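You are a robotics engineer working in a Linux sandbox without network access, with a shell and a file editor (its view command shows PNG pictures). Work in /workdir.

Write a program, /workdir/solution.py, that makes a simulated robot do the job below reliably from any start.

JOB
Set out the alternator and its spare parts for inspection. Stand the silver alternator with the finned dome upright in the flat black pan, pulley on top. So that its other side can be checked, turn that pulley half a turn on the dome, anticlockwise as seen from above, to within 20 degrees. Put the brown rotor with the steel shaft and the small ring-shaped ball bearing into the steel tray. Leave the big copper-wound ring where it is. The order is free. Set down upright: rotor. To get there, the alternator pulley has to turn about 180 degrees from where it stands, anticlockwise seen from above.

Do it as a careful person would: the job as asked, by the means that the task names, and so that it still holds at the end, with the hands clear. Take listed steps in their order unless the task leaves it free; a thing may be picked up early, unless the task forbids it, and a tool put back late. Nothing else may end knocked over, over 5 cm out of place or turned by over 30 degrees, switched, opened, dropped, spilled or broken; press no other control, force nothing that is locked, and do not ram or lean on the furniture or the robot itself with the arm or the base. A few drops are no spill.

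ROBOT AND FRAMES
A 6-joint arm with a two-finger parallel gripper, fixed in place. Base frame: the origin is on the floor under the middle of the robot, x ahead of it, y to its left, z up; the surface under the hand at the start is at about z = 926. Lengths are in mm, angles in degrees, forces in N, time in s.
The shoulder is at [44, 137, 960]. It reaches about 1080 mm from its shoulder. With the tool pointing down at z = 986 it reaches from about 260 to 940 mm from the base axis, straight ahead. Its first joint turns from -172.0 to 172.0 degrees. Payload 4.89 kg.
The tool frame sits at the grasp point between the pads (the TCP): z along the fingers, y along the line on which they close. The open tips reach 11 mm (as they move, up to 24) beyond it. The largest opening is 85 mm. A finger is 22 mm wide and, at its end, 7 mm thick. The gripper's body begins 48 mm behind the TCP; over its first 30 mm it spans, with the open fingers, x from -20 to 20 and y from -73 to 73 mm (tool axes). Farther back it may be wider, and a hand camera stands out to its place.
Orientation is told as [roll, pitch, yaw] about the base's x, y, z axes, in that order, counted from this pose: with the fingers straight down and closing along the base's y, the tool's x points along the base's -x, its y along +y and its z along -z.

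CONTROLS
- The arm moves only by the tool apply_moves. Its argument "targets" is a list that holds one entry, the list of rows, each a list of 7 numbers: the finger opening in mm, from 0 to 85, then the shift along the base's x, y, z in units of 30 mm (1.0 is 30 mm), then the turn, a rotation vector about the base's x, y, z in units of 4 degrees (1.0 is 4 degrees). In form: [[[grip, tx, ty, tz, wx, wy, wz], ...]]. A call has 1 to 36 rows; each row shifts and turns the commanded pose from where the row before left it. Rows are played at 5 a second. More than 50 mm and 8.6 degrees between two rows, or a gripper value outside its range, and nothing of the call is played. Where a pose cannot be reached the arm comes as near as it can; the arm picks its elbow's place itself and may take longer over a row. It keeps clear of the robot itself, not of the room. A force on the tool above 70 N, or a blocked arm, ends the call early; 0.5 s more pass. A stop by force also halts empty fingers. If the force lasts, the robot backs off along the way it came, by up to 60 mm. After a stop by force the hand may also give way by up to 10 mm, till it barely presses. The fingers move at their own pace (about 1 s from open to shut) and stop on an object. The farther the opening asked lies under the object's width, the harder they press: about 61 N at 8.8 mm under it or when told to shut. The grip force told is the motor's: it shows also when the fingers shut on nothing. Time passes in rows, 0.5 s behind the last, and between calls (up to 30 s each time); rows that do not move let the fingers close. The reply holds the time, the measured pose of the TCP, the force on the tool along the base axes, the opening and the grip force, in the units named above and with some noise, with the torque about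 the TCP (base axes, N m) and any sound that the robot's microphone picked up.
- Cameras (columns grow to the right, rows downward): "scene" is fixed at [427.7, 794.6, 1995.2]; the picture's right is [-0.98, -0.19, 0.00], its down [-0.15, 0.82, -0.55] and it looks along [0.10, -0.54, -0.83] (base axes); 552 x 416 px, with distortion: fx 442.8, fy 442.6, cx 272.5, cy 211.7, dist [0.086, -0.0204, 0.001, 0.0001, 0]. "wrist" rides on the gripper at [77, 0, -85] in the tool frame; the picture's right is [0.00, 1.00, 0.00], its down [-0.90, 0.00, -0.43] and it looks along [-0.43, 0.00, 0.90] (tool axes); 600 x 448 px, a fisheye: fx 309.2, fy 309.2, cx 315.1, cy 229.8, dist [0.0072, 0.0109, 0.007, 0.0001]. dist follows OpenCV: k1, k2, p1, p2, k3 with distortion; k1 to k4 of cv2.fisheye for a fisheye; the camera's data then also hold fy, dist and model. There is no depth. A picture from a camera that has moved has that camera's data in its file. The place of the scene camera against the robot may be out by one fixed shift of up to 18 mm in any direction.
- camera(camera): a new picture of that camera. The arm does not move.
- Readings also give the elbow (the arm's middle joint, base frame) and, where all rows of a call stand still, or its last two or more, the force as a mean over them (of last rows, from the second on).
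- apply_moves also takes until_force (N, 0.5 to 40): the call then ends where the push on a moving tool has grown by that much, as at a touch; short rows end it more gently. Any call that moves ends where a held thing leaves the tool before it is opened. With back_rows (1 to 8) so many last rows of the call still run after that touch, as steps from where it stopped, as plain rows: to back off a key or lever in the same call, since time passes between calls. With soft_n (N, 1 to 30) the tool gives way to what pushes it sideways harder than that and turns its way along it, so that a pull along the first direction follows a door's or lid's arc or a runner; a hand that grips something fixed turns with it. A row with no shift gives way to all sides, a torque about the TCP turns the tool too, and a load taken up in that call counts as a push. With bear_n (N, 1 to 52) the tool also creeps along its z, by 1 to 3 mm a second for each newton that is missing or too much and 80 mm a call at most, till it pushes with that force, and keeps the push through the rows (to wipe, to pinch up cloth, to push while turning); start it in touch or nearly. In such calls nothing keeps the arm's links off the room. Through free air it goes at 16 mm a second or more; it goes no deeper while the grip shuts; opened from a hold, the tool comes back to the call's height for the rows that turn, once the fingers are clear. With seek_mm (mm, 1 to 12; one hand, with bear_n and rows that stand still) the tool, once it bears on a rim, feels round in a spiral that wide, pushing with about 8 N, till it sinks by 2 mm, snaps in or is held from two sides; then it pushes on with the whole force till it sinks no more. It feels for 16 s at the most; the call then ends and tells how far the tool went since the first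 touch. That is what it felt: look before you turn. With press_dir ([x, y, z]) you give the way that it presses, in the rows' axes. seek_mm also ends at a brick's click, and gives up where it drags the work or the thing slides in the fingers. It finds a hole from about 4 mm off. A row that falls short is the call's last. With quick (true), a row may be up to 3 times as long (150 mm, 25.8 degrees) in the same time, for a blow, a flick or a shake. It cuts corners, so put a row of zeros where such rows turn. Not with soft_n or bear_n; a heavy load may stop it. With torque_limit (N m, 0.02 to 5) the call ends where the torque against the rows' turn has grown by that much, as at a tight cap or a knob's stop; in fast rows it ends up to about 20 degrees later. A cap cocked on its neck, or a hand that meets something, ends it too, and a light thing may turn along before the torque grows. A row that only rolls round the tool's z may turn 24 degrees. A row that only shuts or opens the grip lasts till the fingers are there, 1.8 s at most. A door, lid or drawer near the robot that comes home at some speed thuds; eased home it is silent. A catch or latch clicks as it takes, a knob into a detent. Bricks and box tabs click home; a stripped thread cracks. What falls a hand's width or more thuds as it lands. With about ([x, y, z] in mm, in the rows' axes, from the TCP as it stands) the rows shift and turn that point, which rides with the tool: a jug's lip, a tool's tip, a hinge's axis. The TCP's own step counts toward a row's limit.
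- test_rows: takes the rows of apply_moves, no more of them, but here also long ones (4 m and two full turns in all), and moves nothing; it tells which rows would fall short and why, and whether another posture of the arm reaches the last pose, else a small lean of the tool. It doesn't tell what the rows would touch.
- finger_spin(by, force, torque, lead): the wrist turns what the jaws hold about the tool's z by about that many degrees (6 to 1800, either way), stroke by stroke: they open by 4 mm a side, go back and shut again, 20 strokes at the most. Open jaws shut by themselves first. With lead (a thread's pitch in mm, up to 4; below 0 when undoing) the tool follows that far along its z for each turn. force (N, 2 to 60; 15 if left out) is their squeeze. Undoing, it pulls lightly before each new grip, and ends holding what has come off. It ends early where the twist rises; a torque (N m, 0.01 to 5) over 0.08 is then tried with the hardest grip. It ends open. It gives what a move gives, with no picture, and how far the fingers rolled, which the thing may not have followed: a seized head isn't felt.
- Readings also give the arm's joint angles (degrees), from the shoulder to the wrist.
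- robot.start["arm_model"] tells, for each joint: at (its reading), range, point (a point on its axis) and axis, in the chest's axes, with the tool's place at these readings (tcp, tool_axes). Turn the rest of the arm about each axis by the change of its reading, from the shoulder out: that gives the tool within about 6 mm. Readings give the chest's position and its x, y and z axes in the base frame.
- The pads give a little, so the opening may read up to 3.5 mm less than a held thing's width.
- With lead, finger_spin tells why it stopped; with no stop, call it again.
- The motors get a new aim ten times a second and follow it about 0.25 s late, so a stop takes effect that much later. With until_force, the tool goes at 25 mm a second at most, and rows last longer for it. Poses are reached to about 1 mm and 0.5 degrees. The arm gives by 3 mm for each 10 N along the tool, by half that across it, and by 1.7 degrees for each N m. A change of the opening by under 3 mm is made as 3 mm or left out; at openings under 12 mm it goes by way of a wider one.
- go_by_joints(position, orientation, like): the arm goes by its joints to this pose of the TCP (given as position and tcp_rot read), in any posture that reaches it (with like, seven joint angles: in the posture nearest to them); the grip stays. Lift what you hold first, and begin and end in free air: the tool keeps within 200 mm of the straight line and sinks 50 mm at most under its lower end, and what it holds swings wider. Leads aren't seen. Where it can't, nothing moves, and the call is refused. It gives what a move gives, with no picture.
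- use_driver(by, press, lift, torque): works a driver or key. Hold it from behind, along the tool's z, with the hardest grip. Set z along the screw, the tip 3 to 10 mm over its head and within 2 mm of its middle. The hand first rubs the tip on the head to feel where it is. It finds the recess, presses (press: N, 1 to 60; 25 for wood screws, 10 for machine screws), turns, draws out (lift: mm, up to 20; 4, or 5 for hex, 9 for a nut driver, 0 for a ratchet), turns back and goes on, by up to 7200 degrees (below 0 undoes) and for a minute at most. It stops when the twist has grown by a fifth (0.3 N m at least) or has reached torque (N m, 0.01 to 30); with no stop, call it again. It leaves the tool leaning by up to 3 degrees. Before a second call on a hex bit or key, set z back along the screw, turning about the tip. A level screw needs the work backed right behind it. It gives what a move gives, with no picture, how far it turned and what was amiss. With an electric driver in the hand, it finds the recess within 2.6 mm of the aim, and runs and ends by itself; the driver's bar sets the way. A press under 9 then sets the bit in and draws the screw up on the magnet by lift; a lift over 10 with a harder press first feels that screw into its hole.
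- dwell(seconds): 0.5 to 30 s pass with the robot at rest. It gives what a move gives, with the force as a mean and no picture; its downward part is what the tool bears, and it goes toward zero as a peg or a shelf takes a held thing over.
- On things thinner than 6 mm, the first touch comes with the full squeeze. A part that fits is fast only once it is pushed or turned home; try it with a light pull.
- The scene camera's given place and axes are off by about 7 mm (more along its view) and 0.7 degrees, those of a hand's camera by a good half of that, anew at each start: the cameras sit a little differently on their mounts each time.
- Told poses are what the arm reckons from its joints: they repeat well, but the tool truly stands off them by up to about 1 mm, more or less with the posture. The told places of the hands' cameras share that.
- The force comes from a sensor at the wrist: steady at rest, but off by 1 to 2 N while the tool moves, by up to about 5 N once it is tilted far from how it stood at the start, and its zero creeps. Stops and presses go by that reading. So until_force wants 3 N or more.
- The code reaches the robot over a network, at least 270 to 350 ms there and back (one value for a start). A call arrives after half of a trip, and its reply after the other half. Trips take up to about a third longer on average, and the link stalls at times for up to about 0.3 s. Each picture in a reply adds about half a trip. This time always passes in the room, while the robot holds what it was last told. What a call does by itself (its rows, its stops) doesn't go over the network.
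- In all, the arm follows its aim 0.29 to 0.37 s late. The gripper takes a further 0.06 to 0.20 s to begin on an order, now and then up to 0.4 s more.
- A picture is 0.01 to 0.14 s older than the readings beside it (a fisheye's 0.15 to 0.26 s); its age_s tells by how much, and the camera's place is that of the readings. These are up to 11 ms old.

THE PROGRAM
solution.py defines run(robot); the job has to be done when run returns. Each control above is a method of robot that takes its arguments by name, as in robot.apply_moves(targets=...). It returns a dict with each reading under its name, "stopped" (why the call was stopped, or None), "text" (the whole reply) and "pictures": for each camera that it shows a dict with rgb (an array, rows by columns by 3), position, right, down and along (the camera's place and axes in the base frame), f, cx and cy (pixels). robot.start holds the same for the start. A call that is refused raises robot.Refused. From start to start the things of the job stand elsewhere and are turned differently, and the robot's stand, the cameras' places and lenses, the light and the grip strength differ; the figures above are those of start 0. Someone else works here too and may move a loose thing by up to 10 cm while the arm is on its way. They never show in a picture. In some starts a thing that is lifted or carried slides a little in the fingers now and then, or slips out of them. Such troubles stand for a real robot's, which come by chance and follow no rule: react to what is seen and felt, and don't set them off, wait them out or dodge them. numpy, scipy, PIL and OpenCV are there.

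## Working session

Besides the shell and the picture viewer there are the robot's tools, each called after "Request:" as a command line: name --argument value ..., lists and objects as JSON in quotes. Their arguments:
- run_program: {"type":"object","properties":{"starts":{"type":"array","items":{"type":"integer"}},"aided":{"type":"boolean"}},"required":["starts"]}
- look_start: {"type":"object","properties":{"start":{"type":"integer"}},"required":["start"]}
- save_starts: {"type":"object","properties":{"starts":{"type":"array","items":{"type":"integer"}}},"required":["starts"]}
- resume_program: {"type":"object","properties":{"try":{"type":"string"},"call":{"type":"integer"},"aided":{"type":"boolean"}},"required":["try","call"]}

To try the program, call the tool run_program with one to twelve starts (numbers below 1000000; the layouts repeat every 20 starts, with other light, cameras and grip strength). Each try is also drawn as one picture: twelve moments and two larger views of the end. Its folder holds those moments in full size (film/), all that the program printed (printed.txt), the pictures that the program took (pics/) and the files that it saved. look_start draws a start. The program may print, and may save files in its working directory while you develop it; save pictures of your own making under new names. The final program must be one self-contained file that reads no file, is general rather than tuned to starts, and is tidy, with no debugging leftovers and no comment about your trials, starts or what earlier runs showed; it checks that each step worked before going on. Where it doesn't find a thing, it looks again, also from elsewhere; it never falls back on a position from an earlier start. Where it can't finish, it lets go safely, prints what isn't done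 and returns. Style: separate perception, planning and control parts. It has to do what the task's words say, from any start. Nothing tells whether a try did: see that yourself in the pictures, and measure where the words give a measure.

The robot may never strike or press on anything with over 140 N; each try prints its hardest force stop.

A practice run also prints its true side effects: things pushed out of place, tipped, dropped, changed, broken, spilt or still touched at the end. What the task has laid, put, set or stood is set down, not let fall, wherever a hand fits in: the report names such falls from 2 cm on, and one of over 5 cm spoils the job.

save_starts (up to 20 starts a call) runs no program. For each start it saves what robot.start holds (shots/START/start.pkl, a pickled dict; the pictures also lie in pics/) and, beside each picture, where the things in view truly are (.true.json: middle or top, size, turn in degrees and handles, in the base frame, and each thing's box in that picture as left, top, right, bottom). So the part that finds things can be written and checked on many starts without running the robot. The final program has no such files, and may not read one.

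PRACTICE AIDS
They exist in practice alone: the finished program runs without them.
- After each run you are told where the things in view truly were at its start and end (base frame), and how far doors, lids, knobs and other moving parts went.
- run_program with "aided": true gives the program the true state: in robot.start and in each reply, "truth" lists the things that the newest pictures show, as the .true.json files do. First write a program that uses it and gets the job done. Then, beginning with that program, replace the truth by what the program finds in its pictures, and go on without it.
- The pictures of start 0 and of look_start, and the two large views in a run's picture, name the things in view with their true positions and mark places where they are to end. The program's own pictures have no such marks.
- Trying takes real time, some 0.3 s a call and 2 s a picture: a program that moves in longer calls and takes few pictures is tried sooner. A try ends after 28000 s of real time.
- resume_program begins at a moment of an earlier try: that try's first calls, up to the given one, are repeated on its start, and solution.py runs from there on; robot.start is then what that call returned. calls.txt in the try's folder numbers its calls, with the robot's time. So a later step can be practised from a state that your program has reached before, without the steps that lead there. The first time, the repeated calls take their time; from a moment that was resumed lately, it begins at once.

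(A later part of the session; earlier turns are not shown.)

```bash
cd /workdir && wc -l dev/p*.py && cat dev/p0_common.py dev/p3_control.py dev/p4_job.py
```

```text
  129 dev/p0_common.py
  416 dev/p1_perception.py
  377 dev/p2_planning.py
   74 dev/p3_control.py
  410 dev/p4_job.py
   18 dev/probe_mast.py
 1424 total
"""Sets out an alternator and its spare parts for inspection.

The bearing and the rotor go into the steel tray, the same side up as they lie. The alternator
is stood in the black pan and its pulley is turned half a turn anticlockwise on the dome.
Lengths are in mm, angles in degrees and forces in N, all in the robot's base frame.
"""
from collections import namedtuple
from contextlib import suppress
from dataclasses import dataclass, field, replace
from itertools import product

import cv2
import numpy as np
from scipy import ndimage
from scipy.spatial.transform import Rotation, Slerp

# ======================================================================================
# Geometry and the model of the bench
# ======================================================================================

UP = np.array([0.0, 0.0, 1.0])
NOMINAL_BENCH = 926.0       # as specified; the true height is found by touch
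FULL_OPENING = 85.0
PAD_HALF_WIDTH = 11.0
CLOSED_TIP = 24.0           # how far the shut fingers stand beyond the TCP
FLOOR_THICKNESS = 4.0       # of the pan and the tray
WALL_THICKNESS = 6.0
PULLEY_TOP = 158.0
ROTOR_RADIUS = 44.5

Pose = namedtuple("Pose", "position axes")
Place = namedtuple("Place", "xy yaw")
# An upright prism on a rectangle (half sides) that is grown by a radius.
Prism = namedtuple("Prism", "half radius height")

SHAPES = {
    "alternator": [Prism((0, 0), 67, 128), Prism((78, 0), 14, 122), Prism((0, 0), 30, PULLEY_TOP)],
    "rotor": [Prism((28, ROTOR_RADIUS), 0, 2 * ROTOR_RADIUS), Prism((75, 10), 0, 54)],
    "bearing": [Prism((0, 0), 24, 13)],
    "stator": [Prism((0, 0), 65, 62)],
    "pan": [Prism((200, 140), 0, 30)],
    "tray": [Prism((120, 80), 0, 40)],
}
CLUTTER = Prism((0, 0), 6, 33)
CONTAINERS = ("pan", "tray")
DESTINATION = {"bearing": "tray", "rotor": "tray", "alternator": "pan"}


def wrap(angle, period=360.0):
    return (angle + period / 2) % period - period / 2


def direction(angle):
    angle = np.radians(angle)
    return np.stack([np.cos(angle), np.sin(angle)], -1)


def bearing_of(xy):
    return np.degrees(np.arctan2(xy[..., 1], xy[..., 0]))


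def turned(xy, angle):
    xy = np.asarray(xy, float)
    return xy[..., :1] * direction(angle) + xy[..., 1:] * direction(angle + 90)


def at_height(xy, z):
    xy = np.asarray(xy, float)
    return np.stack(np.broadcast_arrays(xy[..., 0], xy[..., 1], z), -1)


def length(vectors):
    return np.linalg.norm(vectors, axis=-1)


def combinations(*ranges):
    return [grid.ravel() for grid in np.meshgrid(*ranges, indexing="ij")]


def outline_distance(prism, place, xy):
    """Signed distance in plan from the outline of a prism."""
    over = np.abs(turned(xy - place.xy, -place.yaw)) - prism.half
    return length(np.maximum(over, 0)) + np.minimum(over.max(-1), 0) - prism.radius


def room_inside(name, place, container, container_place):
    """Gap in plan between a thing and the container's nearest wall; negative if it juts out."""
    offset = np.abs(turned(place.xy - container_place.xy, -container_place.yaw))
    along = np.abs(direction(place.yaw - container_place.yaw))
    extent = np.max([p.half[0] * along + p.half[1] * along[..., ::-1] + p.radius
                     for p in SHAPES[name]], 0)
    return (np.array(SHAPES[container][0].half) - WALL_THICKNESS - offset - extent).min(-1)


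@dataclass
class Bench:
    """What is known of the bench: its height and edge, the named things and small clutter."""
    height: float = NOMINAL_BENCH
    places: dict = field(default_factory=dict)
    clutter: np.ndarray = field(default_factory=lambda: np.zeros((0, 2)))
    corners: np.ndarray = None

    def inset(self, xy):
        """How far inside the bench's edge these spots lie."""
        if self.corners is None:
            return np.full(np.shape(xy)[:-1], np.inf)
        edges = np.roll(self.corners, -1, 0) - self.corners
        inward = turned(edges, 90) / length(edges)[:, None]
        return (xy @ inward.T - (self.corners * inward).sum(-1)).min(-1)

    def ground(self, xy):
        """Height of the surface that a part rests on at this spot."""
        for name in CONTAINERS:
            if name in self.places and outline_distance(SHAPES[name][0], self.places[name], xy) < 0:
                return self.height + FLOOR_THICKNESS
        return self.height

    def foot(self, name):
        return self.height if name in CONTAINERS else self.ground(self.places[name].xy)

    def is_home(self, name):
        container = DESTINATION[name]
        return room_inside(name, self.places[name], container, self.places[container]) > -4


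class Setback(Exception):
    """A step did not work out; it may be tried again."""


# ======================================================================================
# Control
# ======================================================================================

ROWS_PER_SECOND = 5
MAX_ROWS = 36
SHIFT_UNIT = 30.0
TURN_UNIT = 4.0
FINGERS_DOWN = np.diag([-1.0, 1.0, -1.0])


class Arm:
    """Plays tool paths as rows and keeps track of the commanded and the measured pose."""

    def __init__(self, robot):
        self.robot = robot
        self.opening = FULL_OPENING
        self._read(robot.start)
        self.aim = self.pose

    def _read(self, reply):
        turn = Rotation.from_euler("xyz", reply["tcp_rot"], degrees=True)
        self.pose = Pose(np.array(reply["position"], float), turn.as_matrix() @ FINGERS_DOWN)
        self.heading = bearing_of(self.pose.axes[:, 0])
        self.joints = np.delete(np.array(reply["joint angles"], float), 2)
        self.force = np.array(reply.get("mean force", reply["contact_force"]), float)
        self.width = reply["width"]
        self.stopped = reply["stopped"]
        self.fell_short = "out of reach" in reply.get("text", "")

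    def _play(self, steps, **limits):
        rows = [[float(self.opening)] + [float(value) for value in step] for step in steps]
        self._read(self.robot.apply_moves(targets=[rows], **limits))

    def follow(self, path, speed=230.0, spin=40.0, **limits):
        """Runs through an array of poses with eased ends. Tells whether it got to the last."""
        points = np.vstack([self.aim.position, path.position])
        turns = Rotation.from_matrix(np.concatenate([[self.aim.axes], path.axes]))
        seconds = np.maximum(length(np.diff(points, axis=0)) / speed,
                             np.degrees((turns[1:] * turns[:-1].inv()).magnitude()) / spin)
        clock = np.concatenate([[0], np.cumsum(seconds * ROWS_PER_SECOND + 1e-6)])
        easing = 1 if "until_force" in limits else 4
        calls = int(np.ceil(clock[-1] / (MAX_ROWS - easing - 2)))
        span = clock[-1] / calls
        count = int(np.ceil(span)) + easing - 1
        pace = np.minimum(np.minimum(np.arange(count), np.arange(count)[::-1]) + 1, easing)
        for call in range(calls):
            ticks = span * (call + np.concatenate([[0], np.cumsum(pace)]) / pace.sum())
            ticks = np.minimum(ticks, clock[-1])
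            way = np.stack([np.interp(ticks, clock, column) for column in points.T], -1)
            facing = Slerp(clock, turns)(ticks)
            spins = (facing[1:] * facing[:-1].inv()).as_rotvec(degrees=True)
            self._play(np.hstack([np.diff(way, axis=0) / SHIFT_UNIT, spins / TURN_UNIT]), **limits)
            if self.stopped or self.fell_short:
                self.aim = self.pose
                return False
            self.aim = Pose(way[-1], facing[-1].as_matrix())
        return True

    def move(self, pose, **options):
        """Goes to a pose in a straight line."""
        return self.follow(Pose(pose.position[None], pose.axes[None]), **options)

    def set_fingers(self, opening):
        self.opening = opening
        self.settle()

    def settle(self):
        """Stands still for a moment, which also gives a mean reading of the force."""
        self._play(np.zeros((3, 6)))
        if length(self.force) < 6:      # the arm gives under a load
            self.aim = self.pose


# ======================================================================================
# The job
# ======================================================================================

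PULLEY_TURN = 180.0
PULLEY_TOLERANCE = 7.0
MOVED_REACH = 150.0         # how far from its last known place a thing is looked for
ROUNDS = 3                  # over all steps, each with a check of the whole bench at its end
ATTEMPTS = 3                # at a step in each round
# For each thing: the height that the camera aims at, and from how far.
VIEWS = {"stator": (30, 400), "pan": (30, 430), "tray": (40, 330),
         "alternator": (PULLEY_TOP, 210), "rotor": (45, 280), "bearing": (13, 260)}
STEPS = {"bearing": "putting the bearing into the tray", "rotor": "putting the rotor into the tray",
         "alternator": "standing the alternator in the pan", "pulley": "turning the pulley"}


class Scout:
    """Takes the hand camera about and keeps the model of the bench up to date."""

    def __init__(self, robot, arm, planner):
        self.robot, self.arm, self.planner, self.bench = robot, arm, planner, planner.bench
        self.base = planner.kinematics.base[:2]
        self.mounts = []            # measured places of the hand camera in the tool frame
        self.leads = {name: [] for name in LOOKS}
        self.vain_searches = dict.fromkeys(LOOKS, 0)
        self.nut_at_start = None
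        self.pulley_turn = 0.0

    def travel(self, pose):
        """Takes the empty hand to a pose; tells if it got all the way."""
        arrived = self.arm.follow(self.planner.transit(self.arm.joints, pose, FULL_OPENING))
        if self.arm.stopped:
            reason = self.arm.stopped
            self.arm.move(raised(self.arm.pose, 60), speed=25, until_force=30)
            raise Setback(f"the arm was {reason}")
        self.arm.settle()
        return arrived

    def photograph(self):
        """A picture of the hand camera, from its measured mount and with the gripper left out."""
        data = self.robot.camera(camera="wrist")["pictures"]["wrist"]
        pose, width = self.arm.pose, self.arm.width
        if len(self.mounts) < 3 and width > FULL_OPENING - 2:
            mount = measure_mount(data, pose, width)
            if mount is not None:
                self.mounts.append(mount)
        mount = np.median(self.mounts, 0) if self.mounts else CAMERA_IN_TOOL
        picture = Picture(data, pose.position + pose.axes @ mount - data["position"])
        for part in hand_parts(width):
            picture.hide(pose.position + part @ pose.axes.T, margin=3)
        return picture

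    def look_at(self, xy, height, distance, avoid=()):
        target = at_height(xy, self.bench.height + height)
        self.arm.opening = FULL_OPENING
        self.travel(self.planner.view(self.arm.joints, target, distance, avoid))
        return self.photograph()

    def hide(self, picture, name):
        if name in self.bench.places:
            for part in solid_parts(name, self.bench.places[name], self.bench.foot(name)):
                picture.hide(part, margin=5)

    def gather_leads(self, picture, names, centre, reach):
        """Notes where the named things may be, going by one picture."""
        for name in names:
            found = spot_candidates(picture, name, self.bench, centre, reach)
            self.leads[name] += [lead for lead in found if lead.score > 0.04]
            self.leads[name].sort(key=lambda lead: -lead.score)
            if found and found[0].score > 0.15:
                for part in placed_parts(name, found[0].place, self.bench.height):
                    picture.hide(part)

    def shows_well(self, picture, name):
        height, distance = VIEWS[name]
        middle = at_height(self.bench.places[name].xy, self.bench.height + height)
        sight = middle - picture.position
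        rim = middle + at_height(circle(LOOKS[name].ring[1]), 0.0)
        return (length(sight) < min(distance + 200, -1.4 * sight[2])
                and np.isfinite(picture.sample("red", rim)).all())

    def study(self, picture, subject):
        """Updates the bench from a picture of the hand camera; tells if the subject was found."""
        bench, found = self.bench, False
        for name in (name for name in LOOKS if name in bench.places):
            known = bench.places[name]
            if name == subject or self.shows_well(picture, name):
                place = measure(picture, name, bench, known, MOVED_REACH)
                if place and (name in (subject, "stator") or length(place.xy - known.xy) > 15):
                    bench.places[name] = place
                    found = found or name == subject
            if found and name == subject == "alternator":
                self.note_nut(picture)
            if name not in CONTAINERS:
                self.hide(picture, name)
        for name in CONTAINERS:
            self.hide(picture, name)
        self.note_clutter(picture, bench.places[subject].xy)
        return found

    def note_clutter(self, picture, centre):
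        bench = self.bench
        reach, old = 0.7 * (picture.position[2] - bench.height), bench.clutter
        if len(old):
            unseen = np.isnan(picture.sample("red", at_height(old, bench.height + 20)))
            old = old[unseen | (length(old - centre) >= reach)]
        bench.clutter = np.vstack([old, find_clutter(picture, bench, centre, reach)])

    def note_nut(self, picture):
        """Corrects the reckoned turn of the pulley by its nut, if that is seen from above."""
        place, foot = self.bench.places["alternator"], self.bench.foot("alternator")
        sight = picture.position - at_height(place.xy, foot + PULLEY_TOP)
        if length(sight[:2]) < 0.7 * sight[2]:
            angle = measure_nut(picture, place, foot)
            if self.nut_at_start is None:
                self.nut_at_start = angle - self.pulley_turn
            self.pulley_turn += wrap(angle - self.nut_at_start - self.pulley_turn, 60)

    def inspect(self, name, avoid=()):
        """Looks at where a thing is thought to be; tells if it was found there."""
        try:
            return self.study(self.look_at(self.bench.places[name].xy, *VIEWS[name], avoid), name)
        except Setback:
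            return False

    def follow_leads(self, name, least_score):
        known = self.bench.places.get(name)
        for _ in range(3):
            leads = self.leads[name]
            if not leads or leads[0].score < least_score:
                break
            self.bench.places[name] = place = leads[0].place
            self.leads[name] = [lead for lead in leads if length(lead.place.xy - place.xy) > 50]
            if self.inspect(name):
                return True
            del self.bench.places[name]
        if known:
            self.bench.places[name] = known
        return False

    def search(self, name):
        """Looks for a lost thing with both cameras, from all over the bench."""
        scene = Picture(self.robot.camera(camera="scene")["pictures"]["scene"])
        self.leads[name] = []
        self.gather_leads(scene, LOOKS, self.base, 1250)
        last = self.bench.places.get(name, Place(self.arm.pose.position[:2], 0.0)).xy
        spots = last + square_grid(1500, 250).reshape(-1, 2)
        spots = spots[(self.bench.inset(spots) > 0) & (abs(length(spots - self.base) - 720) < 420)]
        for spot in spots[np.argsort(length(spots - last))][:16]:
            if self.follow_leads(name, 0.2):
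                return True
            with suppress(Setback):
                picture = self.look_at(spot, 0, 450)
                if name in DESTINATION:
                    self.hide(picture, "stator")
                    place = measure(picture, name, self.bench, Place(spot, 0.0), 300)
                    self.leads[name] += [Sighting(place, 1.0)] if place else []
                self.gather_leads(picture, [name], spot, 450)
        return self.follow_leads(name, 0.0)

    def locate(self, name):
        """Measures a thing from straight above, searching for it if it has gone."""
        for _ in range(3):
            before = self.bench.places.get(name)
            if not (before and (self.inspect(name) or self.inspect(name, [self.arm.heading]))
                    or self.vain_searches[name] < 2 and self.search(name)):
                self.vain_searches[name] += 1
                raise Setback(f"the {name} was not found")
            self.vain_searches[name] = 0
            if before and length(self.bench.places[name].xy - before.xy) < 50:
                return

    def touch_bench(self, centre):
        """The height at which the closed fingertips meet a bare spot near the centre."""
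        arm, bench, kinematics = self.arm, self.bench, self.planner.kinematics
        picture = self.look_at(centre, 0, 430)
        spots = find_bare_spots(picture, bench, centre, 350)
        self.gather_leads(picture, LOOKS, centre, 450)
        spot, turn = combinations(np.arange(0, len(spots), 7), (0, -40, 40))
        above = Pose(at_height(spots[spot], bench.height + 60), tool_axes(arm.heading + turn, 0))
        joints = kinematics.joints(above)
        usable = (kinematics.allows(joints) & kinematics.reaches(raised(above, 60))
                  & (self.planner.clearance(joints, 0) > 35))
        if not usable.any():
            raise Setback("no bare spot is within reach")
        best = np.where(usable, length(joints - arm.joints), np.inf).argmin()
        above = Pose(above.position[best], above.axes[best])
        arm.opening = 0
        self.travel(raised(above, 60))
        arm.move(raised(above, -65), speed=22, until_force=5)
        touched = arm.stopped
        arm.settle()
        height = arm.pose.position[2] - CLOSED_TIP
        arm.move(raised(above, 60), speed=120)
        if not touched or abs(height - NOMINAL_BENCH) > 25:
            raise Setback("the fingers did not meet the bench")
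        return height

    def feel_bench(self):
        """Finds the bench's height: the lower of two touches, as one may meet a flat thing."""
        heights = []
        centres = [place.xy for place in self.bench.places.values()]
        for centre in centres + [self.base + 650 * direction(angle) for angle in (-30, 20, -80)]:
            with suppress(Setback):
                heights.append(self.touch_bench(centre))
            if len(heights) == 2:
                self.bench.height = min(heights)
                return
        raise Setback("the bench top was not found")

    def survey(self):
        """Finds the bench and the things on it."""
        bench, scene = self.bench, Picture(self.robot.start["pictures"]["scene"])
        bench.corners = find_bench(scene, bench.height, self.base, 1400)
        self.gather_leads(scene, LOOKS, self.base, 1250)
        bench.places = {name: leads[0].place for name, leads in self.leads.items() if leads}
        self.feel_bench()
        bench.places = {name: leads[0].place for name, leads in self.leads.items() if leads}
        for name in ("pan", "alternator", "rotor", "stator", "bearing", "tray"):
            with suppress(Setback):
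                self.locate(name)


class Job:
    """Carries out the steps, checks each of them and repeats those that did not work."""

    def __init__(self, robot):
        self.failures = (Setback, robot.Refused)
        self.arm = Arm(robot)
        self.bench = Bench()
        self.planner = Planner(Kinematics(robot.start), self.bench)
        self.scout = Scout(robot, self.arm, self.planner)
        self.held = None

    def withdraw(self, opening):
        """Lets go and backs away along the fingers."""
        self.arm.set_fingers(opening)
        self.held = None
        self.arm.move(backed_off(self.arm.pose, STANDOFF), speed=100)

    def take_hold(self, name, grasp, squeeze, above=0.0):
        """Closes the fingers on a thing after a last look at it. Returns the grasp as made."""
        arm, grip = self.arm, GRIPS[name]
        known, foot = self.bench.places[name], self.bench.foot(name) + above
        if not self.scout.travel(backed_off(self.planner.grasp_pose(name, grasp, foot), STANDOFF)):
            raise Setback(f"the arm fell short of the {name}")
        picture = self.scout.photograph()
        self.scout.hide(picture, "stator")
        seen = measure(picture, name, self.bench, known, 60)
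        if grasp.lean > -12 or seen:
            if (not seen or length(seen.xy - known.xy) > 8
                    or name == "rotor" and abs(wrap(seen.yaw - known.yaw, 180)) > 8):
                raise Setback(f"the {name} is not where it was measured")
            if grasp.lean >= 0:
                grasp = grasp._replace(xy=(known.xy + seen.xy) / 2)
        arm.opening = grip.opening
        if not arm.move(self.planner.grasp_pose(name, grasp, foot), speed=25, until_force=10):
            self.withdraw(grip.opening)
            raise Setback(f"the fingers met something on the way to the {name}")
        arm.set_fingers(max(grip.width - squeeze, 0))
        if not -4 < arm.width - grip.width < 8:
            width = arm.width
            self.withdraw(grip.opening)
            raise Setback(f"the fingers closed to {width:.0f} mm, which is not the {name}")
        return grasp

    def track(self, grasp):
        """Moves the held thing along with the hand in the model. Returns the grasp as it now is."""
        name, arm = self.held, self.arm
        now = grasp._replace(heading=arm.heading)
        shift = arm.pose.position - self.planner.grasp_pose(name, now, 0.0).position
        now = now._replace(xy=now.xy + shift[:2])
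        yaw = self.bench.places[name].yaw + now.heading - grasp.heading
        self.bench.places[name] = Place(now.xy, yaw)
        if arm.width < GRIPS[name].width - 8:
            raise Setback(f"the {name} slipped out of the fingers")
        return now

    def carry(self, grasp, goal):
        name, speed = self.held, GRIPS[self.held].speed
        path = goal and self.planner.carry(name, grasp, goal)
        if not path:
            raise Setback(f"there is no clear way for the {name}")
        arrived = (self.arm.move(Pose(path.position[0], path.axes[0]), speed=speed / 2)
                   and self.arm.follow(path, speed=speed, spin=speed / 5))
        self.arm.settle()
        grasp = self.track(grasp)
        if not arrived:
            raise Setback(f"the {name} was held up on its way")
        return grasp

    def container_moved(self):
        """Looks past the held thing at its container, and follows that if it has been moved."""
        bench, name = self.bench, DESTINATION[self.held]
        picture, known = self.scout.photograph(), bench.places[name]
        near, far = (fit_container(picture, name, known, bench.height, reach)
                     for reach in (12, MOVED_REACH))
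        moved = far.score > 1.3 * near.score + 0.1
        if moved:
            bench.places[name] = far.place
        return moved

    def lower(self):
        """Lowers the held thing until it bears on something."""
        depth = self.arm.aim.position[2] - self.bench.height
        self.arm.move(raised(self.arm.aim, -depth), speed=20, until_force=GRIPS[self.held].touch)

    def deliver(self, grasp):
        """Takes the held thing over its container and lowers it onto the floor there."""
        name = self.held
        for _ in range(3):
            grasp = self.carry(grasp, self.planner.drop(name, grasp)[0])
            if not self.container_moved():
                break
        self.lower()
        grasp = self.track(grasp)
        standing = self.planner.grasp_pose(name, grasp, self.bench.foot(name))
        if self.arm.pose.position[2] > standing.position[2] + 20:
            raise Setback(f"the {name} met something above the {DESTINATION[name]}'s floor")

    def put_away(self, name):
        """Takes a thing to its container and checks that it is in there."""
        arm, grip, container = self.arm, GRIPS[name], DESTINATION[name]
        self.scout.locate(container)
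        self.scout.locate(name)
        if self.bench.is_home(name):
            return
        grasp, _ = self.planner.transfer(name, arm.joints)
        if grasp is None:
            raise Setback(f"no grasp of the {name} is within reach")
        unloaded = arm.force[2]
        grasp = self.take_hold(name, grasp, squeeze=grip.width)
        self.held = name
        arm.move(raised(arm.aim, grip.droop + LIFT_OFF), speed=30)
        arm.settle()
        grasp = self.track(grasp)
        if grip.weight and unloaded - arm.force[2] < 0.5 * grip.weight:
            raise Setback(f"the {name} does not hang in the fingers")
        try:
            self.deliver(grasp)
        except Setback:
            self.carry(self.track(grasp), grasp)
            raise
        self.withdraw(grip.opening)
        self.scout.locate(name)
        if not self.bench.is_home(name):
            raise Setback(f"the {name} is not in the {container}")

    def turn_pulley(self):
        """Turns the pulley stroke by stroke, checking its nut against the ears after each."""
        arm, scout = self.arm, self.scout
        for _ in range(8):
            scout.locate("alternator")
            if self.is_done("pulley"):
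                return
            stroke = self.planner.pulley_stroke(PULLEY_TURN - scout.pulley_turn, arm.joints)
            first = stroke._replace(heading=stroke.heading[0])
            stroke = stroke._replace(xy=self.take_hold("alternator", first, squeeze=7, above=2).xy)
            foot = self.bench.foot("alternator")
            arm.follow(self.planner.grasp_pose("alternator", stroke, foot + 2), spin=30)
            halfway = stroke.heading.mean()
            scout.pulley_turn += halfway + wrap(arm.heading - halfway) - first.heading
            self.withdraw(FULL_OPENING)
        raise Setback("the pulley does not follow the fingers")

    def is_done(self, step):
        if step == "pulley":
            return abs(PULLEY_TURN - self.scout.pulley_turn) < PULLEY_TOLERANCE
        seen = all(name in self.bench.places and not self.scout.vain_searches[name]
                   for name in (step, DESTINATION[step]))
        return seen and self.bench.is_home(step)

    def attempt(self, step):
        """Tries a step once; if it fails, whatever is held is set down and let go."""
        try:
            if step != "pulley":
                self.put_away(step)
            elif self.is_done("alternator"):
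                self.turn_pulley()
        except self.failures as failure:
            print(f"Setback in {STEPS[step]}: {failure}.")
            if self.held:
                if self.arm.width > GRIPS[self.held].width - 15:
                    self.lower()
                self.withdraw(GRIPS[self.held].opening)

    def work(self):
        self.scout.survey()
        steps = self.planner.tray_order(self.arm.joints) + ["alternator", "pulley"]
        for _ in range(ROUNDS):
            for step, _ in product(steps, range(ATTEMPTS)):
                if not self.is_done(step):
                    self.attempt(step)
            for name in ("tray", "bearing", "rotor", "alternator", "pan"):
                with suppress(Setback):
                    self.scout.locate(name)
            if all(map(self.is_done, steps)):
                return

    def run(self):
        try:
            self.work()
        except self.failures as failure:
            print(f"Stopped: {failure}.")
        undone = [text for step, text in STEPS.items() if not self.is_done(step)]
        print(f"Not done: {', '.join(undone)}." if undone else "All is set out.")


def run(robot):
    Job(robot).run()
```

```bash
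cd /workdir && cat dev/p2_planning.py
```

```text
# ======================================================================================
# Planning
# ======================================================================================

CAMERA_IN_TOOL = np.array([77.0, 0.0, -85.0])
CLEAR_SIGHT = np.array([-0.17, 0.0, 0.985])     # line of sight that is well clear of the fingers
STANDOFF = 70.0                                 # length of the straight approach to a grasp
LIFT_OFF = 10.0                                 # the least gap under a carried thing
CARRY_GAP = 16.0                                # between a carried thing and what it passes over

# width: between the pads; opening: on the way in and out; droop: how much lower the thing may hang,
# as the arm gives and the thing slides; touch: the force that ends a set-down
Grip = namedtuple("Grip", "width opening weight droop touch speed")
GRIPS = {
    "bearing": Grip(47, 66, 0, 0, 4, 150),
    "rotor": Grip(50, 80, 16, 10, 8, 130),
    "alternator": Grip(60, 85, 45, 24, 20, 110),
}
# heading: of the camera's side of the hand; lean: of the fingers toward that heading
Grasp = namedtuple("Grasp", "xy heading lean")


def tool_axes(heading, lean):
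    """Tool axes, as columns, for fingers that close along a level line."""
    heading, lean = np.broadcast_arrays(heading, np.radians(lean))
    ahead = at_height(direction(heading), 0.0)
    cos, sin = np.cos(lean)[..., None], np.sin(lean)[..., None]
    x, z = cos * ahead + sin * UP, sin * ahead - cos * UP
    return np.stack([x, np.cross(z, x), z], -1)


def tip_reach(opening):
    """How far the fingertips stand beyond the TCP: they swing forward as they close."""
    return np.sqrt(57.15 ** 2 - (opening / 2 - 4.9) ** 2) - 32.2


def backed_off(pose, distance):
    return Pose(pose.position - distance * pose.axes[..., 2], pose.axes)


def raised(pose, distance):
    return Pose(pose.position + distance * UP, pose.axes)


def hand_spheres(opening):
    """Spheres (x, y, z, radius in the tool frame) that cover the gripper and its camera."""
    tip, pad = tip_reach(opening), opening / 2
    finger = [(x, pad + 4, tip - back, 4) for x in (-8, 0, 8) for back in (3, 10)]
    finger += [(x, pad + 6, tip - back, 7) for x in (-5, 5) for back in (19, 30)]
    finger += [(x, pad + out, tip - 49, 10) for x in (-8, 8) for out in (6, 22)]
    finger += [(x, y, z, 12) for x in (-9, 9) for y, z in ((pad + 19, -58), (pad / 2 + 32, -76))]
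    body = [(x, y, -62, 14) for x in (-7, 7) for y in (-26, 0, 26)]
    body += [(0, 0, z, 40) for z in (-105, -130, -160, -190)]
    body += [(84, 0, -98, 32), (52, 0, -112, 20)]
    return np.array(finger + [(x, -y, z, r) for x, y, z, r in finger] + body, float)


class Kinematics:
    """Closed-form model of the arm with its elbow up; works on arrays of poses."""

    def __init__(self, start):
        model = start["arm_model"]
        point, axis = np.array(model["point"]), np.array(model["axis"])
        self.base = point[0] + start["chest position"]
        self.upper_arm = length(np.cross(point[3] - point[1], axis[1]))
        self.forearm = length(np.cross(point[4] - point[3], axis[1]))
        self.offset = (point[5] - point[0]) @ axis[1]
        self.wrist = abs((point[6] - point[5]) @ axis[5])
        self.hand = (np.array(model["tcp"]) - point[5]) @ axis[6]
        limits = np.delete(np.array(model["range"]), 2, 0)
        self.low = limits[:, 0] + (4, 4, 5, 4, 4, 2)
        self.high = limits[:, 1] - (4, 4, 12, 4, 4, 2)
        self.low[4], self.high[4] = 25, 155     # clear of the wrist's singularity

    def joints(self, pose):
        x, y, z = np.moveaxis(pose.axes, -1, 0)
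        centre = pose.position - self.hand * z - self.base
        aside = np.arcsin(self.offset / np.maximum(length(centre[..., :2]), self.offset))
        pan = bearing_of(centre) - np.degrees(aside)
        out, side = at_height(direction(pan), 0.0), at_height(direction(pan + 90), 0.0)
        link = np.cross(z, side)
        link /= length(link)[..., None]
        wrist = centre - self.wrist * link
        far, high = (wrist * out).sum(-1), wrist[..., 2]
        a, b = self.upper_arm, self.forearm
        elbow = np.arccos(np.clip((far ** 2 + high ** 2 - a * a - b * b) / (2 * a * b), -1, 1))
        shoulder = np.arctan2(far, high) - np.arctan2(b * np.sin(elbow), a + b * np.cos(elbow))
        pitch = shoulder + elbow + np.arctan2(link[..., 2], (link * out).sum(-1))
        swing = np.arccos((z * side).sum(-1))
        roll = np.arctan2((y * link).sum(-1), -(x * link).sum(-1))
        return np.degrees(np.stack([np.radians(pan), shoulder, elbow, pitch, swing, roll], -1))

    @staticmethod
    def mast_limit(joints):
        """How far right the first joint may turn before the arm meets the mast on the stand."""
        shoulder, slope = joints[..., 1], joints[..., 1] + joints[..., 2]
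        pole = np.interp(shoulder, (-10, 0, 10, 20, 40, 60), (-104, -111, -111, -106, -112, -140))
        head = np.interp(slope, (64, 80, 90), (-70, -103, -113)) - 1.2 * np.maximum(shoulder, 0)
        return np.maximum(pole, head)

    def allows(self, joints):
        within = ((joints >= self.low) & (joints <= self.high)).all(-1)
        return within & (joints[..., 0] >= self.mast_limit(joints))

    def reaches(self, pose):
        return self.allows(self.joints(pose))

    def forward(self, joints):
        """The tool's pose, and the links as (one end, other end, radius)."""
        pan = joints[..., 0]
        shoulder, elbow, pitch, swing, roll = np.moveaxis(np.radians(joints[..., 1:, None]), -2, 0)
        out, side = at_height(direction(pan), 0.0), at_height(direction(pan + 90), 0.0)
        bend = self.base + self.upper_arm * (np.sin(shoulder) * out + np.cos(shoulder) * UP)
        slope = shoulder + elbow
        wrist = bend + self.forearm * (np.sin(slope) * out + np.cos(slope) * UP)
        link = np.cos(pitch - slope) * out + np.sin(pitch - slope) * UP
        z = np.sin(swing) * np.cross(side, link) + np.cos(swing) * side
        x = -np.cos(roll) * link - np.sin(roll) * np.cross(z, link)
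        knuckle = wrist + self.offset * side
        centre = knuckle + self.wrist * link
        links = [((self.base + 2 * bend) / 3 + self.offset * side, bend + self.offset * side, 50),
                 (bend + self.offset * side, bend, 58), (bend, wrist, 40), (wrist - 20 * side, knuckle, 40),
                 (knuckle - 10 * link, centre, 41), (centre - 20 * z, centre + 60 * z, 42)]
        return Pose(centre + self.hand * z, np.stack([x, np.cross(z, x), z], -1)), links


class Planner:
    """Chooses views, grasps and paths that are within reach and clear of the things."""

    def __init__(self, kinematics, bench):
        self.kinematics = kinematics
        self.bench = bench

    def obstacles(self, ignore):
        """(prism, place, height of its top, hollow) for everything but the ignored thing."""
        bench = self.bench
        found = [(prism, place, bench.foot(name) + prism.height, name in CONTAINERS)
                 for name, place in bench.places.items() if name != ignore
                 for prism in SHAPES[name]]
        return found + [(CLUTTER, Place(xy, 0.0), bench.height + CLUTTER.height, False)
                        for xy in bench.clutter]

    def clearance(self, joints, opening, ignore=None, enough=40.0):
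        """Least gap between the robot and the things for each row of joint angles."""
        pose, links = self.kinematics.forward(joints)
        hand = hand_spheres(opening)
        share = np.linspace(0, 1, 7)[:, None]
        centres = [pose.position[:, None] + hand[:, :3] @ np.swapaxes(pose.axes, 1, 2)]
        centres += [a[:, None] + share * (b - a)[:, None] for a, b, _ in links]
        centres = np.concatenate(centres, 1)
        radii = np.concatenate([hand[:, 3]] + [np.full(len(share), r) for _, _, r in links])
        radii = np.broadcast_to(radii, centres.shape[:2])
        lowest = centres[..., 2] - radii
        gaps = np.minimum(np.where(radii > 9, lowest - self.bench.height, enough), enough)
        for prism, place, top, hollow in self.obstacles(ignore):
            near = lowest < top + enough
            points = centres[near]
            flat = outline_distance(prism, place, points[:, :2])
            if hollow:
                flat = np.maximum(flat, -flat - WALL_THICKNESS)
            over = np.stack([flat, points[:, 2] - top], -1)
            distance = length(np.maximum(over, 0)) + np.minimum(over.max(-1), 0)
            gaps[near] = np.minimum(gaps[near], distance - radii[near])
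        return gaps.min(1)

    def transit(self, joints, goal, opening):
        """Tool poses along a move by the joints, with the shoulder drawn up as far as needed."""
        end = self.kinematics.joints(goal)
        share = np.linspace(0, 1, 61)[:, None]
        progress = np.clip(1.3 * share - 0.15, 0, 1)
        arch = np.sin(np.pi / 2 * np.clip(4 * np.minimum(share, 1 - share), 0, 1))
        wanted = min(30.0, self.clearance(np.array([joints, end]), opening).min() - 2)
        options = []
        for lift in (0, 6, 12, 20, 30):
            path = joints + (progress if lift else share) * (end - joints)
            path = path - lift * arch * np.array([0, 1, 0, 1, 0, 0])
            path[:, 0] = np.maximum(path[:, 0], self.kinematics.mast_limit(path))
            options.append((min(self.clearance(path, opening).min(), wanted), -lift, path))
            if options[-1][0] >= wanted:
                break
        gap, _, path = max(options, key=lambda option: option[:2])
        if gap < min(wanted, 3):
            raise Setback("no clear way for the arm")
        return self.kinematics.forward(path)[0]

    def view(self, joints, target, distance, avoid=()):
        """A pose with the hand camera above the target; `avoid` lists headings already used."""
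        heading, lean, slant, scale = combinations(
            np.arange(-180, 180, 10), np.arange(-40, 61, 10), np.arange(0, 51, 5), (1, 0.85, 1.2))
        inward = direction(bearing_of(self.kinematics.base - target))
        sight = -at_height(np.sin(np.radians(slant))[:, None] * inward, np.cos(np.radians(slant)))
        axes = tool_axes(heading, lean)
        position = target - (distance * scale)[:, None] * sight - axes @ CAMERA_IN_TOOL
        angles = self.kinematics.joints(Pose(position, axes))
        askew = np.degrees(np.arccos(np.clip(((axes @ CLEAR_SIGHT) * sight).sum(-1), -1, 1)))
        cost = slant + askew ** 2 / 12 + 50 * abs(scale - 1) + 0.03 * length(angles - joints)
        for used in avoid:
            cost += 0.5 * np.maximum(70 - abs(wrap(heading - used)), 0)
        usable = np.flatnonzero(self.kinematics.allows(angles) & (angles[:, 2] > 20) & (askew < 25))
        usable = usable[np.argsort(cost[usable])][:300]
        if len(usable):
            usable = usable[self.clearance(angles[usable], FULL_OPENING) > 30]
        if not len(usable):
            raise Setback("no place to look from")
        return Pose(position[usable[0]], axes[usable[0]])

    def grasp_pose(self, name, grasp, foot):
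        """The tool's pose for a grasp of a thing whose foot is at the given height."""
        lean = np.radians(np.abs(grasp.lean)) + 1e-6
        tip = tip_reach(GRIPS[name].width)
        corner_below = tip * np.cos(lean) + PAD_HALF_WIDTH * np.sin(lean)
        corner_ahead = tip * np.sin(lean) - PAD_HALF_WIDTH * np.cos(lean)
        if name == "rotor":         # by the drum's two faces, above the shaft
            ahead, height = 0.0, ROTOR_RADIUS + 35
        elif name == "alternator":  # by the pulley, with the fingertips just off the dome
            ahead, height = np.maximum(corner_ahead - 2, 0), 129.5 + corner_below
        else:                       # by the middle of the pads' strip that is low enough
            back = -6 * np.tan(lean)
            front = np.minimum(6 / np.tan(lean), back + 2 * PAD_HALF_WIDTH / np.cos(lean))
            stretch = 3 * ramp(np.abs(grasp.lean), 40, 46)
            ahead, height = corner_ahead + (back + front) / 2 + stretch, 1.5 + corner_below
        xy = grasp.xy - np.asarray(np.sign(grasp.lean) * ahead)[..., None] * direction(grasp.heading)
        return Pose(at_height(xy, foot + height), tool_axes(grasp.heading, grasp.lean))

    def access_cost(self, name, pose):
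        """Grows as grasp poses get cramped; infinite if they or their approach are impossible."""
        stages = [self.kinematics.joints(backed_off(pose, back)) for back in (0, 25, STANDOFF)]
        usable = np.all([self.kinematics.allows(joints) for joints in stages], 0)
        gap = np.zeros(len(usable))
        gap[usable] = np.min([self.clearance(joints[usable], GRIPS[name].opening, name, 16.0)
                              for joints in stages], 0)
        elbow = stages[0][:, 2]
        cost = (16 - gap) ** 2 / 5 + 0.5 * np.maximum(25 - elbow, 0) + np.maximum(elbow - 130, 0)
        return np.where(gap > -2, cost + 30 * np.maximum(3 - gap, 0), np.inf)

    def picks(self, name, joints):
        """Ways to take hold of a thing, with their costs."""
        place = self.bench.places[name]
        leans = np.arange(-60, 69, 2)
        if name == "rotor":
            side, skew, lean = combinations((-90, 90), np.arange(-20, 21, 5), leans)
            heading = place.yaw + side + skew
        else:
            heading, lean = combinations(np.arange(-180, 180, 5), leans)
            skew = 0
        pose = self.grasp_pose(name, Grasp(place.xy, heading, lean), self.bench.foot(name))
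        roll = self.kinematics.joints(pose)[:, 5]
        cost = self.access_cost(name, pose) + np.maximum(lean, -1.5 * lean) + 2 * np.abs(skew)
        cost[~self.kinematics.reaches(raised(pose, GRIPS[name].droop + LIFT_OFF))] = np.inf
        return Grasp(place.xy, heading, lean), cost + 0.02 * abs(roll - joints[5])

    def drop(self, name, pick):
        """The best way to set a held thing down in its container, and its cost."""
        container = DESTINATION[name]
        box, half = self.bench.places[container], SHAPES[container][0].half
        along, across, heading = combinations(np.linspace(-0.7, 0.7, 21) * half[0],
                                              np.linspace(-0.55, 0.55, 11) * half[1],
                                              box.yaw + np.arange(0, 360, 10))
        xy = box.xy + turned(np.stack([along, across], -1), box.yaw)
        place = Place(xy, heading + 90)
        room = room_inside(name, place, container, box)
        cost = 0.06 * np.hypot(along, across)
        if name == "alternator":    # the body swivels under the pulley, so the ears may point anywhere
            room = np.minimum(half[0] - abs(along), half[1] - abs(across)) - 92
        elif name == "bearing":     # at one end, which leaves the middle to the rotor
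            cost = 0.2 * abs(abs(along) - 70)
        if container == "tray":
            drum, ring = (place if part == name else self.bench.places.get(part)
                          for part in ("rotor", "bearing"))
            if drum and ring:
                room = np.minimum(room, outline_distance(SHAPES["rotor"][0], drum, ring.xy) - 24)
        pose = self.grasp_pose(name, Grasp(xy, heading, pick.lean), self.bench.ground(box.xy))
        joints = self.kinematics.joints(pose)
        start = self.kinematics.joints(self.grasp_pose(name, pick, self.bench.height))
        turn = (joints[:, 0] - start[0]) - (joints[:, 5] - start[5])
        cost = cost + np.maximum(22 - room, 0) ** 2 / 8 + 0.05 * abs(turn)
        hover = raised(pose, SHAPES[container][0].height + GRIPS[name].droop + CARRY_GAP)
        usable = np.flatnonzero((room > 6) & self.kinematics.allows(joints)
                                & self.kinematics.reaches(hover))
        usable = usable[np.argsort(cost[usable])][:1500]
        cost = cost[usable] + self.access_cost(name, Pose(pose.position[usable], pose.axes[usable]))
        if not np.isfinite(cost).any():
            return None, np.inf
        best = usable[cost.argmin()]
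        return Grasp(xy[best], heading[best], pick.lean), cost.min()

    def transfer(self, name, joints):
        """The best grasp that serves both to lift a thing and to set it down, and its cost."""
        picks, costs = self.picks(name, joints)
        best, least = None, np.inf
        while costs.min() + 3 < least:
            index = costs.argmin()
            pick = Grasp(picks.xy, picks.heading[index], picks.lean[index])
            drop, cost = self.drop(name, pick)
            if costs[index] + cost < least and self.carry(name, pick, drop):
                best, least = pick, costs[index] + cost
            costs[(picks.lean == pick.lean) & (abs(wrap(picks.heading - pick.heading)) <= 90)] = np.inf
        return best, least

    def tray_order(self, joints):
        """The bearing and the rotor, in the order in which they hinder each other least."""
        def cost(order):
            trial = Planner(self.kinematics, replace(self.bench, places=dict(self.bench.places)))
            total = 0.0
            for name in order:
                pick, effort = trial.transfer(name, joints)
                if pick is None:
                    return np.inf
                drop = trial.drop(name, pick)[0]
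                trial.bench.places[name] = Place(drop.xy, drop.heading + 90)
                total += effort
            return total

        first, second = ["bearing", "rotor"], ["rotor", "bearing"]
        return first if cost(first) <= cost(second) + 8 else second

    def routes(self, name, start, end):
        """Ways across the bench with the height of what lies under them, low and short first."""
        sweep = max(length(np.array(p.half)) + p.radius for p in SHAPES[name]) + 18
        share = np.linspace(0, 1, 41)
        bow, peak = combinations(np.arange(-280, 281, 40), (0.6, 1, 1.7))
        aside = bow[:, None] * np.sin(np.pi * share ** peak[:, None])
        ways = (start + share[:, None] * (end - start)
                + aside[..., None] * direction(bearing_of(end - start) + 90))
        tops = np.full(aside.shape, self.bench.height)
        for prism, place, top, hollow in self.obstacles(name):
            distance = outline_distance(prism, place, ways)
            tops = np.where((abs(distance) if hollow else distance) < sweep, np.maximum(tops, top), tops)
        rim = self.bench.height + SHAPES[DESTINATION[name]][0].height
        cost = (length(np.diff(ways, axis=1)).sum(1) + 10 * np.maximum(tops.max(1), rim + 4)
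                + 10 * np.maximum(80 - self.bench.inset(ways).min(1), 0))
        return [(ways[i], tops[i], max(tops[i].max(), rim)) for i in np.argsort(cost)]

    def carry(self, name, pick, drop):
        """Tool poses that take a held thing, level and low, to just above where it is set down."""
        ends = [self.kinematics.joints(self.grasp_pose(name, grasp, self.bench.height))
                for grasp in (pick, drop)]
        change = ends[1] - ends[0]
        turn = change[0] - change[5]
        turn += wrap(drop.heading - pick.heading - turn)
        routes, droop = self.routes(name, pick.xy, drop.xy), GRIPS[name].droop
        share = np.linspace(0, 1, len(routes[0][0]))
        timings = (share, ramp(share, 0.6, 1), ramp(share, 0, 0.4))
        for extra, (way, tops, highest), timing in product((0, 25, 60), routes, timings):
            grasps = Grasp(way, pick.heading + timing * turn, pick.lean)
            levels = droop + np.linspace(self.bench.height + LIFT_OFF, highest + CARRY_GAP + extra, 20)
            levels = levels[:, None]
            reached = self.kinematics.reaches(self.grasp_pose(name, grasps, levels))
            feet = np.where(reached, levels, -np.inf).max(0)
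            if (feet < tops + droop + LIFT_OFF - 0.1).any():
                continue
            path = self.grasp_pose(name, grasps, feet)
            gaps = self.clearance(self.kinematics.joints(path), GRIPS[name].width, name)
            if gaps.min() >= min(12, gaps[0]):
                return path
        return None

    def pulley_stroke(self, angle, joints):
        """Grasps that, one after the other, turn the pulley by the angle or a good part of it."""
        place, foot = self.bench.places["alternator"], self.bench.foot("alternator")
        heading = np.sign(angle) * np.arange(0, 720, 5.0)
        options = []
        for lean in range(-45, 46, 5):
            pose = self.grasp_pose("alternator", Grasp(place.xy, heading, lean), foot + 2)
            cost, roll = self.access_cost("alternator", pose), self.kinematics.joints(pose)[:, 5]
            for strokes, first in product(range(1, 7), range(len(heading) // 2)):
                span = slice(first, first + int(np.ceil(abs(angle) / strokes / 5)) + 1)
                if abs(np.diff(roll[span])).max() < 90:
                    total = (cost[span].max() + abs(lean) + 10 * strokes
                             + 0.02 * abs(roll[first] - joints[5]))
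                    options.append((total, heading[first], lean, angle / strokes))
        total, first, lean, stroke = min(options)
        if not np.isfinite(total):
            raise Setback("the pulley is out of reach")
        return Grasp(place.xy, first + np.linspace(0, stroke, 37), lean)
```

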